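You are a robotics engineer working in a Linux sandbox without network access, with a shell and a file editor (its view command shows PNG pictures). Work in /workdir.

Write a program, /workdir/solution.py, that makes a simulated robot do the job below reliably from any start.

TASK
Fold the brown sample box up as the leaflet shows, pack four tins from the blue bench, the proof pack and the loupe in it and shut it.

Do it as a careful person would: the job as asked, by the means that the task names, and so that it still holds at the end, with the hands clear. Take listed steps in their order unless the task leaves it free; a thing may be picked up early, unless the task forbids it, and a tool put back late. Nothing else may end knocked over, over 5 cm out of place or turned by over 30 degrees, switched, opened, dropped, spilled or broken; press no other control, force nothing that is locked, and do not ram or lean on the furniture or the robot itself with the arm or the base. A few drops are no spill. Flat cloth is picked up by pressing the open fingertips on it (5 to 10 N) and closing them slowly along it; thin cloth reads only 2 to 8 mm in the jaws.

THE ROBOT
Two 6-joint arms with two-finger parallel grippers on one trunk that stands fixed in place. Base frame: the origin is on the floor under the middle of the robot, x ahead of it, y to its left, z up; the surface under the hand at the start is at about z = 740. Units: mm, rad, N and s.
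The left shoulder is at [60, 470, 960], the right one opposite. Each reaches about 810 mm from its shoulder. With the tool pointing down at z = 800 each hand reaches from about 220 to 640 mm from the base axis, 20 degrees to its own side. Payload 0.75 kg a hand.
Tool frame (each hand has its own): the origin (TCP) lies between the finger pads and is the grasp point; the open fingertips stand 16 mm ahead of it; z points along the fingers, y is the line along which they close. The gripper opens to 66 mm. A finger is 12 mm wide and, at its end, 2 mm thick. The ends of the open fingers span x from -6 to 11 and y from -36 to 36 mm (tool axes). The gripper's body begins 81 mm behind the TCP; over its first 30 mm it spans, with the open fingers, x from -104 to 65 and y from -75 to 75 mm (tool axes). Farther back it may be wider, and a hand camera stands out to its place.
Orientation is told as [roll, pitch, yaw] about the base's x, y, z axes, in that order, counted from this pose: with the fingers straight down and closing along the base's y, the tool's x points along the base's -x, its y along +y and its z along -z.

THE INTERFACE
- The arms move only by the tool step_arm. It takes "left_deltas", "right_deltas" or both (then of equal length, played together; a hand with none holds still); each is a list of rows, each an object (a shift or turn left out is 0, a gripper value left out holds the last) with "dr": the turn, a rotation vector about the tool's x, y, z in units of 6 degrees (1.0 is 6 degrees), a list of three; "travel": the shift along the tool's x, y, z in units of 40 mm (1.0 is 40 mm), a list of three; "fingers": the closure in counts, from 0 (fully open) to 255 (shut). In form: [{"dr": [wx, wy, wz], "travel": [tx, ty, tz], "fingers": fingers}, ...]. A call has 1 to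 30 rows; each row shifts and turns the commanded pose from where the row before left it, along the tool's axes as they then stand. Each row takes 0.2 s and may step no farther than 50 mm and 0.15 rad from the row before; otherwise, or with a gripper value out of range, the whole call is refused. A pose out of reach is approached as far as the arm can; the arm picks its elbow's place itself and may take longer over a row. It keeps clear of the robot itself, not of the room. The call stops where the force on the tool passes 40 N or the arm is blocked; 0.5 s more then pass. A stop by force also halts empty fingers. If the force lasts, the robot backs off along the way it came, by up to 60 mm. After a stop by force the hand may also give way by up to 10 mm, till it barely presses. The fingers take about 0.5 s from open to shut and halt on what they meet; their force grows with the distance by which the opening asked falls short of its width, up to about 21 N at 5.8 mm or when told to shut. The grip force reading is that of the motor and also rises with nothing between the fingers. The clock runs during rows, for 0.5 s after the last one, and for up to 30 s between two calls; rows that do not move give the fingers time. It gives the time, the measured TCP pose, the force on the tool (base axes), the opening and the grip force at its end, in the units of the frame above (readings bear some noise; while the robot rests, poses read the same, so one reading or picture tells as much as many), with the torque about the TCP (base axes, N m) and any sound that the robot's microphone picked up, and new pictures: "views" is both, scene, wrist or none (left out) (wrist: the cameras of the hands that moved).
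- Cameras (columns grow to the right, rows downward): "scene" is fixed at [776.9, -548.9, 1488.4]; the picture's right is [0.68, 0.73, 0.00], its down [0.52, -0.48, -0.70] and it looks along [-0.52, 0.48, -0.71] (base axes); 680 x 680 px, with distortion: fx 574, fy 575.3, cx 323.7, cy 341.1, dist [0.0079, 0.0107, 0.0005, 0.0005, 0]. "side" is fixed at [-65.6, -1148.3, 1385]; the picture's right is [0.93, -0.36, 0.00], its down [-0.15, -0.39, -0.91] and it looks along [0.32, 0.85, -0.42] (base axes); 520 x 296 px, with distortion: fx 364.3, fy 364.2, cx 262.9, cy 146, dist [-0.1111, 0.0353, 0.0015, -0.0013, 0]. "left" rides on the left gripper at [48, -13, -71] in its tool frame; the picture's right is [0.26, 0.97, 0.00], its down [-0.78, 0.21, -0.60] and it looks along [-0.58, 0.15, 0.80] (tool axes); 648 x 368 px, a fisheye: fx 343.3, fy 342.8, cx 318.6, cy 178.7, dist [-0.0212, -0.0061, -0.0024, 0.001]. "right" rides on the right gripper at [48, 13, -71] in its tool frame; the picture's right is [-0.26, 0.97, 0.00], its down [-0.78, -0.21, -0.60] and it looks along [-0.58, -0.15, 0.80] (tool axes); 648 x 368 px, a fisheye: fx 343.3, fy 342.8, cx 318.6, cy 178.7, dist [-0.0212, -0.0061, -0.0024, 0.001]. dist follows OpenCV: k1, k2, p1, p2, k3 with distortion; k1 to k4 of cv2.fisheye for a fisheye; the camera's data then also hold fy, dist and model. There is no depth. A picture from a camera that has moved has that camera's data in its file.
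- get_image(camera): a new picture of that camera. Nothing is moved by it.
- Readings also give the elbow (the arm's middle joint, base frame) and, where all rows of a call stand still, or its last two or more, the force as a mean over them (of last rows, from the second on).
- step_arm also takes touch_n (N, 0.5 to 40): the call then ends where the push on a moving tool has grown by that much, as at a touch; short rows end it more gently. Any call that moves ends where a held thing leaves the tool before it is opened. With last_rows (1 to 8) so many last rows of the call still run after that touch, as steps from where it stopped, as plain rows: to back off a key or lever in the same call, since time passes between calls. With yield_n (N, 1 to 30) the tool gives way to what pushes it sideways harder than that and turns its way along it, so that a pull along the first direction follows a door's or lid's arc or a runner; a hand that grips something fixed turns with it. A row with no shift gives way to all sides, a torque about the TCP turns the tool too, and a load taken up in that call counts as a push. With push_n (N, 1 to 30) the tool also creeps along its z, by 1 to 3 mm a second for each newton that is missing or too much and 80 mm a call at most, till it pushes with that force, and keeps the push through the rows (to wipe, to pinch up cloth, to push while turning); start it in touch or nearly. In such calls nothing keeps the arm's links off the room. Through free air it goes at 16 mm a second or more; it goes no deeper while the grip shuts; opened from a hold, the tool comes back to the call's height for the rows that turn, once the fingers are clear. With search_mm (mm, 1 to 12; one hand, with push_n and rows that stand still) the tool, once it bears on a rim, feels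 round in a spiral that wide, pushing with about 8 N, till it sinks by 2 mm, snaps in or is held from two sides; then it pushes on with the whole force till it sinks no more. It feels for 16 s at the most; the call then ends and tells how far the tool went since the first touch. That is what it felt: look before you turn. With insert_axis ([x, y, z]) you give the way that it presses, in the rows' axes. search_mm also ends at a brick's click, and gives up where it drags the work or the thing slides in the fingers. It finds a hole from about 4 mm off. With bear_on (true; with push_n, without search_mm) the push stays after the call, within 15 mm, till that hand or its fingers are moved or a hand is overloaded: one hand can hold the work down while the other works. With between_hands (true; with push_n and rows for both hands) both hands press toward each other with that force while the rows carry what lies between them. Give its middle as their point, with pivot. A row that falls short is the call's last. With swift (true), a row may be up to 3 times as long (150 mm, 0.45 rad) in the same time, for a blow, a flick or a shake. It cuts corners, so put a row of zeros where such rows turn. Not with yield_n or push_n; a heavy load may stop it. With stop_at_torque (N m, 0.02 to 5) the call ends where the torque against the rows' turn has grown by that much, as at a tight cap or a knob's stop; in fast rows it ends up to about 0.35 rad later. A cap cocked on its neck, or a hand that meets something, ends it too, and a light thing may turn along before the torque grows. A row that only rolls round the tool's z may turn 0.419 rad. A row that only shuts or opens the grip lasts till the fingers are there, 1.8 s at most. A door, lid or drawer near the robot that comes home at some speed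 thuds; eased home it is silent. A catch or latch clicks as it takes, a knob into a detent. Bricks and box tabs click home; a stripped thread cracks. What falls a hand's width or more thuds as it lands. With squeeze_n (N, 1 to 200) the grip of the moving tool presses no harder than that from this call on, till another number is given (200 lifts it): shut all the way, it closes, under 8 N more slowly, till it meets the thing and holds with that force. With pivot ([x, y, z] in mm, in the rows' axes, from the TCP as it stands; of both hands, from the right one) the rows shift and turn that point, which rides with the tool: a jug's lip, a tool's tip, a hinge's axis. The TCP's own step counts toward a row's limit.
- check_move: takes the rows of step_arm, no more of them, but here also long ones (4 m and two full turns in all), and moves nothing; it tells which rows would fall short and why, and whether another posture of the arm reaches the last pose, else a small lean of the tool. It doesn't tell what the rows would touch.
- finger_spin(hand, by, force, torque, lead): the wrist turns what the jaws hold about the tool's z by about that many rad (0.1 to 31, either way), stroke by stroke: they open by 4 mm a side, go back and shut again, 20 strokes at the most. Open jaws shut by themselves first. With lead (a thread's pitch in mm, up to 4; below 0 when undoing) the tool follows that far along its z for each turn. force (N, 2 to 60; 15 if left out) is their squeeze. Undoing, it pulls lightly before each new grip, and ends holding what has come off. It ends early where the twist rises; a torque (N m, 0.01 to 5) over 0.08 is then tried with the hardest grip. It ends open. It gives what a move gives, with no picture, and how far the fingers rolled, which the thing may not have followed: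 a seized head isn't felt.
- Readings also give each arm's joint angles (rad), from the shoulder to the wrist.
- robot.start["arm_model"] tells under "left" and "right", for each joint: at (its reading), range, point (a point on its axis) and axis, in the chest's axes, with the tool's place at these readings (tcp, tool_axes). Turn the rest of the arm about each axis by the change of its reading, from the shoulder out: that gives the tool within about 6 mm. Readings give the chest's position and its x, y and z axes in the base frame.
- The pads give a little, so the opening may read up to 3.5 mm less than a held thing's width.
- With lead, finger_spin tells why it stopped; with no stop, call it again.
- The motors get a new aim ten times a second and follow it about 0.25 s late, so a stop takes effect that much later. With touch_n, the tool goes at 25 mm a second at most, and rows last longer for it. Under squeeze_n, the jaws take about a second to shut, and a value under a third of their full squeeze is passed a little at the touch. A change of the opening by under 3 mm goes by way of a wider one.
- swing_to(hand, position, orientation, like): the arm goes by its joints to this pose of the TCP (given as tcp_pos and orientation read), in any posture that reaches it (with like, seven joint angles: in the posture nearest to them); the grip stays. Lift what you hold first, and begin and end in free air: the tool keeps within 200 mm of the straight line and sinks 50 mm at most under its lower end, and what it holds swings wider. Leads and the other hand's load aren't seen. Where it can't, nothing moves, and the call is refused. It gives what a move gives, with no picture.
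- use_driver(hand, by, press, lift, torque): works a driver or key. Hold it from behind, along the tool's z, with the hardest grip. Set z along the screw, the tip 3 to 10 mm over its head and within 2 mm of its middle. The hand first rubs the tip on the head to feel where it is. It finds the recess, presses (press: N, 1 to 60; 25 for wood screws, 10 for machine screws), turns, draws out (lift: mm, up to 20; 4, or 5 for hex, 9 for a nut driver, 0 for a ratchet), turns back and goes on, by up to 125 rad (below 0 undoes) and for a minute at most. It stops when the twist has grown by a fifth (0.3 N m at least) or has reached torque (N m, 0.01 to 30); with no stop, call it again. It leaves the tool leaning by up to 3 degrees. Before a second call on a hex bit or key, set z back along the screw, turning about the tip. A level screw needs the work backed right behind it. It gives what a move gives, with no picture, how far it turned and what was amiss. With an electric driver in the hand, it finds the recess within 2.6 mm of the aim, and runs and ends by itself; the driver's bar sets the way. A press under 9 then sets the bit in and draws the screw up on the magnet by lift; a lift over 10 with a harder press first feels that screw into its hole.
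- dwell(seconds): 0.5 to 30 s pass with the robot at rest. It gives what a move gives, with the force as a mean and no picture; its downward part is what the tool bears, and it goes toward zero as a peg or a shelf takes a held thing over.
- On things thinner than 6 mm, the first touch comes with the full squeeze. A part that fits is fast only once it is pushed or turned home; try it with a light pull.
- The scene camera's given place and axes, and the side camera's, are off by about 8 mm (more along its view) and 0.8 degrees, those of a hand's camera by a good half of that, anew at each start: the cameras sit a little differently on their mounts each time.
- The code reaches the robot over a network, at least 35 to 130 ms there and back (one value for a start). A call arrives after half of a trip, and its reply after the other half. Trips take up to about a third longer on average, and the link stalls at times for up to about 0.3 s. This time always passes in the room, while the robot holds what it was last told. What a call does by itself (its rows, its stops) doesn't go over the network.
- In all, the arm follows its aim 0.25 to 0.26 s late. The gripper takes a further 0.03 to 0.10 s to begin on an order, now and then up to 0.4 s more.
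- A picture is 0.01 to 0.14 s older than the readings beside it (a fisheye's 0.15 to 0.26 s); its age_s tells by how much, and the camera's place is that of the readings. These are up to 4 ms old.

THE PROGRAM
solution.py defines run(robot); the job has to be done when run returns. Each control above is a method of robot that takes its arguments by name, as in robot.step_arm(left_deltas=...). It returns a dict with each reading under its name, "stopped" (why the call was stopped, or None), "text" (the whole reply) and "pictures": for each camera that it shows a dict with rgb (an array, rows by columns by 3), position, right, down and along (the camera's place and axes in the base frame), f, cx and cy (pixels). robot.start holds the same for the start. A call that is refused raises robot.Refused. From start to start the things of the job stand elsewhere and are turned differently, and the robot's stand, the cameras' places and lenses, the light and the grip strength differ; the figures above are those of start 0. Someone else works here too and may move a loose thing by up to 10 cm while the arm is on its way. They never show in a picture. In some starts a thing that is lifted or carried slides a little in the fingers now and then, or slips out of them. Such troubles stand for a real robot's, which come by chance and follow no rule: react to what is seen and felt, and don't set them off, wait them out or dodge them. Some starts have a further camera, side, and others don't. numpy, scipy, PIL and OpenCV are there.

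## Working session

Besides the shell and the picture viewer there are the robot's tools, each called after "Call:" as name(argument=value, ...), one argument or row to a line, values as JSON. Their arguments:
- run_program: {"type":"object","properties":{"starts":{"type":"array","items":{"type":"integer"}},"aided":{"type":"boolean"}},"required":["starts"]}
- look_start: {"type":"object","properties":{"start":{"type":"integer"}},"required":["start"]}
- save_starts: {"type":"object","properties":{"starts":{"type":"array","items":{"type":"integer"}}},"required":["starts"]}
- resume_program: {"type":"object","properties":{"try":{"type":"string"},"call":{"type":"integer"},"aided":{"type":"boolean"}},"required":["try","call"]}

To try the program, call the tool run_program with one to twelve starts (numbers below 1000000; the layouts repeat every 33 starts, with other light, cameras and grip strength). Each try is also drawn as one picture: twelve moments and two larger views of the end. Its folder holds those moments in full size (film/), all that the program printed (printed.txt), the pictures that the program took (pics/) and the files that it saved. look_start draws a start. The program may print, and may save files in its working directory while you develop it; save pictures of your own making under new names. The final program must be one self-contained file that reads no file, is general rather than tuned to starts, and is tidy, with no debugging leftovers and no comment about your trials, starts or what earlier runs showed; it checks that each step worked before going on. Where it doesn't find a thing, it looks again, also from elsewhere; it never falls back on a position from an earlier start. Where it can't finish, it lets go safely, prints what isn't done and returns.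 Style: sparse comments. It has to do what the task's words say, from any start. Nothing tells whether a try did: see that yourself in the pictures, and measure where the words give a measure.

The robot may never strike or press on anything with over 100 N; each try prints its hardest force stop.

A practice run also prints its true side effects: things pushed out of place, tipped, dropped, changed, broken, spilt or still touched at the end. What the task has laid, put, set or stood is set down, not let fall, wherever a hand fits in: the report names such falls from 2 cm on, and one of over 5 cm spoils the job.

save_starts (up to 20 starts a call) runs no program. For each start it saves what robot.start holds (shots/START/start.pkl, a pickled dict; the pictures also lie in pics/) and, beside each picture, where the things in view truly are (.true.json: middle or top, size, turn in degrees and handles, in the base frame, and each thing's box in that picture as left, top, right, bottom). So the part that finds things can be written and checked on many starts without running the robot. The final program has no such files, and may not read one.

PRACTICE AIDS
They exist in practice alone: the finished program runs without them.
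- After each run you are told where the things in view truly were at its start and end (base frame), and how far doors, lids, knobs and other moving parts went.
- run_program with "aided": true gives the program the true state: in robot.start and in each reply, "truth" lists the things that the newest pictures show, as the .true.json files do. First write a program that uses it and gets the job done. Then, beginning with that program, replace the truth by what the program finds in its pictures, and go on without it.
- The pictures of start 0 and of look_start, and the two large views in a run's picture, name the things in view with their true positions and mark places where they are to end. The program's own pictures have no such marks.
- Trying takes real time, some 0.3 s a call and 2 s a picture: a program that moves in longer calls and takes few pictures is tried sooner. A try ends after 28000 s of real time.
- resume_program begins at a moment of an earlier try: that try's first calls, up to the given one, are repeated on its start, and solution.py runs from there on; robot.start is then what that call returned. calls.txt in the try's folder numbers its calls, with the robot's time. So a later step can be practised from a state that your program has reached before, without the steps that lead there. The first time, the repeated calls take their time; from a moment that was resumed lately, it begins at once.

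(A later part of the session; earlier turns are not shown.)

View /workdir/view/a.png

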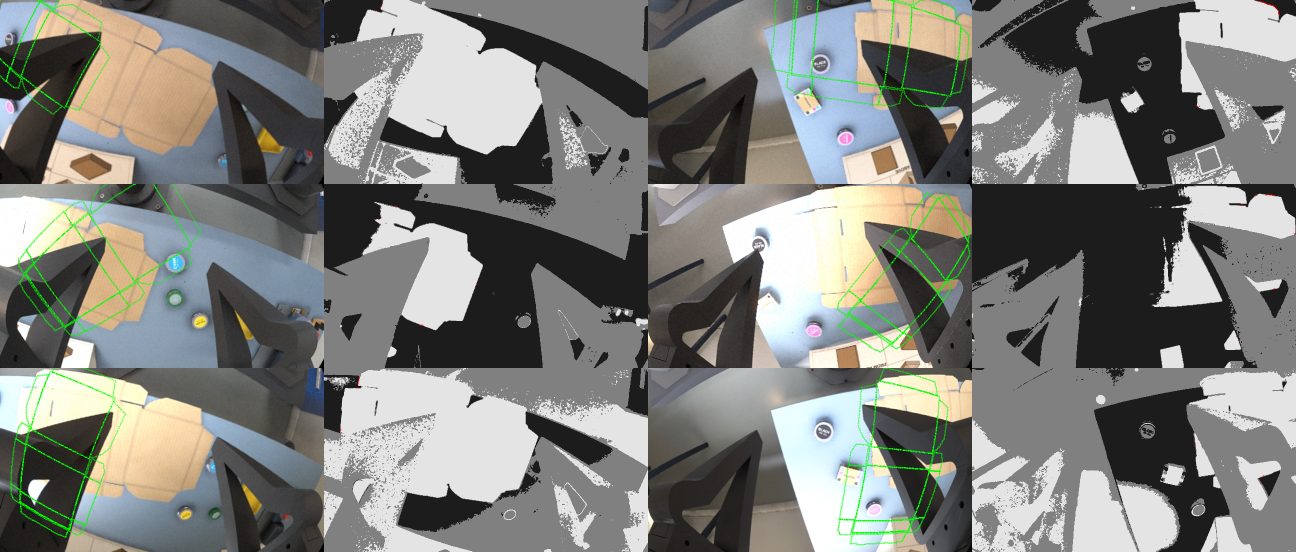

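```bash
cd /workdir && ls && wc -l src/*.py
```

```text
all.sh
dry.sh
ed.py
exp
lg.sh
mk.py
mk.sh
mock.py
mont.py
old
pics
runs
shots
solution.py
src
st.py
start0
util.py
v.py
view
  211 src/arms.py
  128 src/bench.py
   77 src/dev.py
  874 src/job.py
  111 src/kin.py
  385 src/sight.py
   80 src/things.py
 1866 total
```

```bash
cd /workdir && cat src/sight.py
```

```text
BENCH, CARD = 740.0, 2.8
SIDE, END, EAR, WALL, LID, WING = 96.3, 81.5, 78.2, 45.0, 153.2, 92.1


def mirrored(half):
    return half + [(-u, v) for u, v in half[::-1]]


def panels():
    """The flat blank: name -> parent, a point of the crease, the way out from it, outline."""
    parts = {
        'base': (None, (0, 0), X, mirrored([(SIDE, -END), (SIDE, END)])),
        'front': ('base', (0, -END), -Y, mirrored([(95, -126.9), (95, -END)])),
        'top': ('front', (0, -126.9), -Y, mirrored([(93.2, -133.5), (93.5, -126.9)])),
        'inner': ('top', (0, -133.5), -Y, mirrored([(37, -174.9), (39.1, -177.8), (69.1, -177.8), (71, -174.8),
                                                   (90.4, -174.8), (93.2, -133.5)])),
        'back': ('base', (0, END), Y, mirrored([(95, END), (95, 126.5)])),
        'lid': ('back', (0, 126.5), Y, mirrored([(WING, 126.5), (WING, 279.4)])),
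        'flap': ('lid', (0, 279.7), Y, mirrored([(86.5, 279.4), (74.9, 314.6)]))}
    for s, name in ((1, 'far'), (-1, 'near')):
        def flip(outline):
            return [(s * u, v) for u, v in outline[::s]]
        parts[name + ' side'] = ('base', (s * SIDE, 0), s * X,
                                 flip([(SIDE, -EAR), (140.6, -EAR), (140.6, EAR), (SIDE, EAR)]))
        parts[name + ' front ear'] = (name + ' side', (0, -EAR), -Y, flip(
            [(98.5, -EAR), (98.5, -135.8), (128.7, -135.6), (138.7, -116.1), (138.6, -EAR)]))
        parts[name + ' back ear'] = (name + ' side', (0, EAR), Y, flip(
            [(138.6, EAR), (138.8, 110), (128.7, 129.8), (98.6, 129.8), (98.6, EAR)]))
        parts[name + ' wing'] = ('lid', (s * WING, 0), s * X, flip(
            [(WING, 131.5), (102.6, 135.4), (114.9, 147.9), (128.2, 171.7), (128.2, 257.1), (WING, 271.3)]))
    return parts


def rim_points(outline, step=4.0):
    """Points along an outline and the way out from each; none counts near a corner."""
    corners = np.c_[np.array(outline, float), np.zeros(len(outline))]
    points, normals = [], []
    for a, b in zip(corners, np.roll(corners, -1, 0)):
        length = np.linalg.norm(b - a)
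        for t in np.linspace(0, 1, int(length / step) + 1, endpoint=False):
            points.append(a + (b - a) * t)
            normals.append(np.cross(unit(b - a), Z) * (t > 0))
    return np.array(points), np.array(normals)


PANELS = panels()
NAMES = list(PANELS)
RIMS = [rim_points(PANELS[name][3]) for name in NAMES]
RIM_POINT, RIM_OUT = (np.concatenate(column) for column in zip(*RIMS))
RIM_PANEL = np.concatenate([np.full(len(rim[0]), i) for i, rim in enumerate(RIMS)])
CARRIED_BY = np.eye(len(NAMES))
for child in NAMES[1:]:
    CARRIED_BY[NAMES.index(child)] += CARRIED_BY[NAMES.index(PANELS[child][0])]


FINGER_SEEN = np.array([[7.3, 33.5, 15.5], [2.5, 39, 0]])
FINGER_HULL = np.array([(x, y, z) for z, xs, ys in ((17, (-7, 9), (-1, 4)), (-6, (-15, 16), (0, 14)),
                                                    (-29, (-22, 22), (2, 24)), (-54, (-30, 27), (4, 27)),
                                                    (-70, (-30, 28), (0, 43))) for x in xs for y in ys], float)


class Box:
    """Where the box lies (x, y, yaw) and how far each crease is folded."""

    def __init__(self, place):
        self.folds = Unknown(np.full(len(NAMES), 1e-4))
        self.lay(place)

    def lay(self, place):
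        self.place = Unknown([30, 30, 0.15], place)

    def point(self, at):
        centre, turn = self.frame
        return centre + np.asarray(at, float) @ turn.T

    def pose(self, point, R, tip=TIP):
        R = self.frame[1] @ R
        return self.point(point) - R @ tip, R

    @property
    def frame(self):
        return np.r_[self.place.value[:2], BENCH], rot(Z * self.place.value[2])

    def __getitem__(self, name):
        return np.degrees(self.folds.value[NAMES.index(name)])

    def expect(self, name, degrees, spread):
        i = NAMES.index(name)
        self.folds.value[i] = self.folds.expected[i] = np.radians(degrees)
        self.folds.spread[i] = np.radians(spread)

    def shape(self):
        """Rim points with their outward and face normals, and each crease's point and axis."""
        centre, turn = self.frame
        frames, creases = {None: (centre + Z * CARD / 2, turn)}, []
        for (name, (parent, at, out, _)), angle in zip(PANELS.items(), self.folds.value):
            (p, R), at, axis = frames[parent], np.r_[at, 0.0], np.cross(out, Z)
            folded = R @ rot(axis * angle)
            frames[name] = (p + R @ at - folded @ at, folded)
            creases.append((p + R @ at, R @ axis))
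        p, R = (np.array([frames[name][k] for name in NAMES])[RIM_PANEL] for k in (0, 1))
        return (p + np.einsum('nij,nj->ni', R, RIM_POINT), np.einsum('nij,nj->ni', R, RIM_OUT), R[:, :, 2],
                np.array(creases))


class Camera:
    def __init__(self, joints=None):
        self.joints = joints
        self.mount = Unknown([4, 4, 6] + [0.005] * 3 if joints else [12] * 3 + [0.02] * 3)
        self.card = None


class View:
    """A picture, and where its camera truly stood."""

    def __init__(self, camera, picture, arm=None):
        self.camera, self.picture = camera, picture
        self.rgb = cv2.GaussianBlur(np.asarray(picture['rgb'], np.float32), (0, 0), 0.7)
        self.given = (np.array(picture['position'], float),
                      Rot.from_matrix(np.c_[picture['right'], picture['down'], picture['along']]).as_matrix())
        self.hand = arm and (arm.name, arm.q + FLEX * gravity(arm.name, arm.q), arm.seen, chain(arm.name, arm.q)[0])
        self.slack = Unknown([0.5] * 3 + [0.002] * 3 if arm else [0.2] * 3 + [0.0004] * 3)
        self.opening = arm and arm.opening
        self.edges = self.tips = None
        self.place()
        self.colours()

    def place(self):
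        p, R = self.given
        if self.hand:
            name, q, seen, modelled = self.hand
            tcp, axes, points, joints = chain(name, q + self.camera.joints.value)
            turn = axes @ seen[1].T
            self.tool = tcp + seen[0] - modelled, axes
            p, R = self.tool[0] + turn @ (p - seen[0]), turn @ R
            self.by_joints = np.r_[np.cross(joints, p - points).T, joints.T]
        self.by_mount = np.kron(np.eye(2), R)
        shift = self.by_mount @ self.camera.mount.value + self.slack.value
        self.eye, self.axes = p + shift[:3], rot(shift[3:]) @ R

    def project(self, points):
        x, y, z = np.moveaxis((points - self.eye) @ self.axes, -1, 0)
        lens = self.picture
        k = lens.get('dist', np.zeros(5))
        if lens.get('model') == 'fisheye':
            r = np.hypot(x, y) + 1e-9
            t = np.arctan2(r, z)
            scale = t * np.polyval([k[3], k[2], k[1], k[0], 1], np.minimum(t * t, 1.7)) / r
            a, b = x * scale, y * scale
        else:
            x, y = np.clip(np.array([x, y]) / np.maximum(z, 1), -3, 3)
            r2 = np.minimum(x * x + y * y, 1.2)
            scale = np.polyval([k[4], k[1], k[0], 1], r2)
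            a = x * scale + 2 * k[2] * x * y + k[3] * (r2 + 2 * x * x)
            b = y * scale + 2 * k[3] * x * y + k[2] * (r2 + 2 * y * y)
        return np.stack([lens['f'] * a + lens['cx'], lens.get('fy', lens['f']) * b + lens['cy']], -1)

    def tones(self):
        log = np.log(self.rgb + 4)
        return np.dstack([log[..., 0] - log[..., 2], log @ np.float32([-0.5, 1, -0.5]), self.rgb.max(-1)])

    def card_tones(self, box=None):
        if box:
            tones = self.tones()[cv2.erode(self.silhouette(box), np.ones((7, 7))) * self.unhidden() > 0]
        else:
            tones = sample(self.tones(), self.project(grid(250, 560, -220, 300, 4, BENCH)))
        return tones[(tones[..., 0] > 0.16) & (tones[..., 0] < 0.9) & (tones[..., 2] > 80)]

    def colours(self):
        """Balance white on the card, and tell card (+1) from open background (-1) and from dark parts (0)."""
        if self.camera.card is None:
            tones = self.card_tones()
            self.camera.card = np.median(tones, 0) if len(tones) > 150 else None
        warm, green, bright = np.moveaxis(self.tones(), -1, 0)
        card = np.array([0.45, 0.035, 190]) if self.camera.card is None else self.camera.card
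        warm, green = warm - card[0], green - card[1]
        cast, tint = card[0] - 0.4, card[1] - 0.03
        self.balanced = self.rgb * np.exp([-cast / 2, -tint, cast / 2]).astype(np.float32)
        is_card = (warm > -0.17 - 0.12 * (bright > 250)) & (warm < 0.3) & (np.abs(green) < 0.09) & (bright > 35)
        is_open = (warm < -0.3) & ((bright > 0.6 * card[2]) | (warm < -0.53) & (bright > 50))
        self.kind = is_card.astype(np.float32) - is_open

    def unhidden(self):
        clear = np.pad(np.ones(np.subtract(self.kind.shape, 6), np.float32), 3)
        for s in (-1, 1) if self.hand else ():
            finger = self.project(self.tool[0] + ((FINGER_HULL + Y * self.opening / 2) * [1, s, 1]) @ self.tool[1].T)
            cv2.fillConvexPoly(clear, cv2.convexHull(finger.astype(np.int32)), 0)
        return clear

    def silhouette(self, box):
        points, _, faces, _ = box.shape()
        mask = np.zeros(self.kind.shape, np.uint8)
        for side in (-1, 0, 1):
            pixels = np.round(self.project(points + faces * side * CARD / 2) * 8).astype(np.int32)
            for i in range(len(NAMES)):
                cv2.fillPoly(mask, [pixels[RIM_PANEL == i]], 1, shift=3)
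        return mask

    def find_edges(self, box, reach):
        """Seek the card's edge across the outline that the box should show, so many pixels either way."""
        points, outs, faces, _ = box.shape()
        pixels = self.project(points)
        along = unit(self.project(points + np.cross(faces, outs)) - pixels)
        across = along[:, ::-1] * [1, -1]
        across *= np.sign(np.sum(across * (self.project(points + outs) - pixels), 1))[:, None]
        side = np.sign(np.sum(across * (self.project(points + faces) - pixels), 1)) * CARD / 2
        side[points[:, 2] + faces[:, 2] * side < BENCH + 0.5] = 0
        pixels = self.project(points + faces * side[:, None])
        beyond = pixels[:, None] + across[:, None] * np.array([2.5, 4.5])[:, None]
        index = np.flatnonzero(outs.any(1) & (sample(self.silhouette(box), beyond).max(1) == 0))
        steps = np.arange(-reach - 3, reach + 3.1, 0.5)
        lines = pixels[index, None] + across[index, None] * steps[:, None]
        kind, warm = sample(self.kind, lines), sample(self.balanced[..., 0] - self.balanced[..., 2], lines)
        drop = warm[:, 5:-7] - warm[:, 7:-5]
        score = drop * (kind[:, :-12] > 0.7) * (kind[:, 12:] < -0.7) / (1 + (steps[6:-6] / reach) ** 2)
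        best, rows = np.clip(score.argmax(1), 1, drop.shape[1] - 2), np.arange(len(index))
        before, peak, after = (drop[rows, best + d] for d in (-1, 0, 1))
        found = steps[6:-6][best] + 0.25 * np.clip((after - before) / np.maximum(2 * peak - before - after, 1e-3), -1, 1)
        good = score[rows, best] > 4
        index = index[good]
        self.edges = box, index, side[index, None], pixels[index] + across[index] * found[good, None], across[index], reach

    def term(self, calibrate):
        box, index, side, hits, across, reach = self.edges
        points, _, faces, creases = box.shape()
        points = points[index] + faces[index] * side
        pixels = self.project(points)
        self.misses = np.sum((hits - pixels) * across, 1)
        weight = 0.4 / np.sqrt(1 + (self.misses / max(0.6, reach / 6)) ** 2) / max(1, reach / 6)
        slope = np.stack([np.sum((self.project(points + 0.1 * e) - pixels) * across, 1) for e in (X, Y, Z)], 1)
        slope *= 10 * weight[:, None]
        by_eye = -np.c_[slope, np.cross(points - self.eye, slope)]
        swing = np.cross(creases[:, 1], points[:, None] - creases[:, 0])
        slopes = {self.slack: by_eye, box.place: np.c_[slope[:, :2], np.cross(points - box.frame[0], slope)[:, 2]],
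                  box.folds: np.sum(swing * slope[:, None], 2) * CARRIED_BY[RIM_PANEL[index]]}
        if calibrate:
            slopes[self.camera.mount] = by_eye @ self.by_mount
            if self.hand:
                slopes[self.camera.joints] = by_eye @ self.by_joints
        return self.misses * weight, slopes

    def find_fingers(self, others):
        """The open fingers are what stays dark in all pictures of this camera."""
        usual = np.percentile([view.rgb.max(-1) for view in others], 70, 0)
        row, col = np.indices(usual.shape)
        self.tips = []
        for s in (-1, 1):
            tip, inner = self.project(self.tool[0] + (FINGER_SEEN * [1, s, 1]) @ self.tool[1].T)
            near = np.hypot(col - tip[0], row - tip[1]) < 30
            dark = np.argwhere(near & (usual <= np.percentile(usual[near], [3, 70]).mean()))[:, ::-1]
            self.tips.append(dark[np.argsort(dark @ (tip - inner))[-5:]].mean(0))

    def tip_term(self):
        points = self.tool[0] + (FINGER_SEEN[0] * [[1, -1, 1], [1, 1, 1]]) @ self.tool[1].T
        pixels = self.project(points)
        misses = (self.tips - pixels).ravel()
        weight = 0.8 / np.sqrt(1 + (misses / 4) ** 4)
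        slope = np.stack([self.project(points + 0.1 * e) - pixels for e in (X, Y, Z)], -1) * 10
        by_eye = -np.dstack([slope, np.cross(points[:, None] - self.eye, slope)]).reshape(4, 6)
        return misses * weight, {self.camera.mount: by_eye @ self.by_mount * weight[:, None]}

    def agreement(self, box):
        """How much of the box's silhouette shows card, less what shows open background."""
        return np.sum(self.kind * self.silhouette(box))

    def discord(self, box):
        """Pixels in and just round the box's silhouette that speak against it, and for it."""
        inside = self.silhouette(box)
        around = cv2.dilate(inside, np.ones((13, 13))) - cv2.dilate(inside, np.ones((5, 5)))
        within = cv2.erode(inside, np.ones((5, 5))) - cv2.erode(inside, np.ones((13, 13)))
        votes = np.r_[self.kind[within > 0], -self.kind[around > 0]]
        return np.array([np.sum(votes < 0), np.sum(votes > 0)])


def grid(x0, x1, y0, y1, cell, z):
    x, y = np.meshgrid(np.arange(x0, x1, cell), np.arange(y0, y1, cell))
    return np.dstack([x, y, np.full(x.shape, z)])


def sample(image, pixels):
    if not pixels.size:
        return np.zeros(pixels.shape[:2], np.float32)
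    return cv2.remap(image, pixels.astype(np.float32), None, cv2.INTER_LINEAR)


def adjust(views, calibrate=False):
    for _ in range(2):
        solve([view.term(calibrate) for view in views] + [view.tip_term() for view in views if view.tips])
        for view in views:
            view.place()


def match(box, views, reaches, earlier=None):
    """Fit the box to new views; with a list of earlier ones, calibrate the cameras and arms on them all."""
    for reach in reaches:
        for view in views:
            view.find_edges(box, reach if view.hand else max(3, reach / 2))
        adjust(views + (earlier or []), earlier is not None)


def align(view, seen, box):
    """Shift a view so that the blank, as seen in it, falls on the box."""
    centre, turn = box.frame[0], Z * (box.place.value[2] - seen[2])
    view.slack.value = np.r_[centre + rot(turn) @ (view.eye - np.r_[seen[:2], BENCH]) - view.eye, turn]
    view.place()


def search(box, views, yaws, cell=5.0):
    """Lay the box where its shadow best covers the card that the views show; gives the share covered."""
    plane, half = grid(-200, 1050, -750, 750, cell, BENCH + CARD), int(400 / cell)
    seen = [sample(view.kind, view.project(plane)) for view in views]
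    best = -1, box.place.value.copy()
    for yaw in yaws:
        box.place.value[2], scores, total = yaw, 0, 0
        points = box.shape()[0]
        for view, kind in zip(views, seen):
            shadow = view.eye + (points - view.eye) * (BENCH + CARD - view.eye[2]) / (points[:, 2:] - view.eye[2])
            corners = np.round(((shadow[:, :2] - box.place.value[:2]) / cell + half) * 8).astype(np.int32)
            mask = np.zeros((2 * half + 1,) * 2, np.float32)
            for i in range(len(NAMES)):
                cv2.fillPoly(mask, [corners[RIM_PANEL == i]], 1, shift=3)
            scores, total = scores + cv2.matchTemplate(kind, mask, cv2.TM_CCORR), total + mask.sum()
        _, score, _, (col, row) = cv2.minMaxLoc(scores / total)
        if score > best[0]:
            best = score, np.r_[plane[row + half, col + half, :2], yaw]
    box.lay(best[1])
    return best[0]


def seek(box, views, name, likely, low, high):
    """Take the angle of a crease that suits the views best, or the likely one where they cannot tell."""
    angles, scores = np.r_[likely, np.arange(low, high + 1, 8)], []
    for angle in angles:
        box.expect(name, angle, 6)
        scores.append(sum(view.agreement(box) for view in views) - 1.5 * abs(angle - likely))
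    box.expect(name, angles[np.argmax(scores)], 6)


def misfit(box, views):
    against, in_favour = sum(view.discord(box) for view in views)
    return (against + 50) / (against + in_favour + 50)


def blank_in(view):
    box = Box([400, 0, 0])
    share = search(box, [view], np.radians(np.arange(-90, 91, 3)))
    return share, box


def has_moved(before, after):
    share, box = blank_in(before)
    match(box, [before], (20, 12, 6, 4))
    first = box.place.value.copy()
    match(box, [after], (20, 12, 6, 4))
    shifted = (np.abs(box.place.value - first) > [3, 3, 0.02]).any()
    return share > 0.3 and (shifted or misfit(box, [after]) > misfit(box, [before]) + 0.15)


def calibrate(views):
    """Fit the flat blank, the cameras' mounts and the arms' joint errors to all views together."""
    box, done = None, []
    cameras = {view.camera: [other for other in views if other.camera is view.camera] for view in views}
    for own in cameras.values():
        own.sort(key=lambda view: -np.sum(sample(view.kind, view.project(grid(200, 650, -350, 400, 10, BENCH))) > 0))
        share, seen = blank_in(own[0])
        require(share > 0.15, 'the flat blank is not in sight')
        box = box or Box(seen.place.value)
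        align(own[0], seen.place.value, box)
    for rank in itertools.zip_longest(*cameras.values()):
        for view in filter(None, rank):
            view.place()
            match(box, [view], (30, 20, 12, 6, 4) if len(done) < 14 else (16, 8, 4), done)
            done.append(view)
    for camera, own in cameras.items():
        tones = np.concatenate([view.card_tones(box) for view in own])
        require(len(tones), 'the flat blank is not in sight')
        camera.card = np.median(tones, 0)
        for view in own:
            view.colours()
        if camera.joints:
            own[0].find_fingers(own)
    match(box, views, (6, 4, 3), [])
    return box
```

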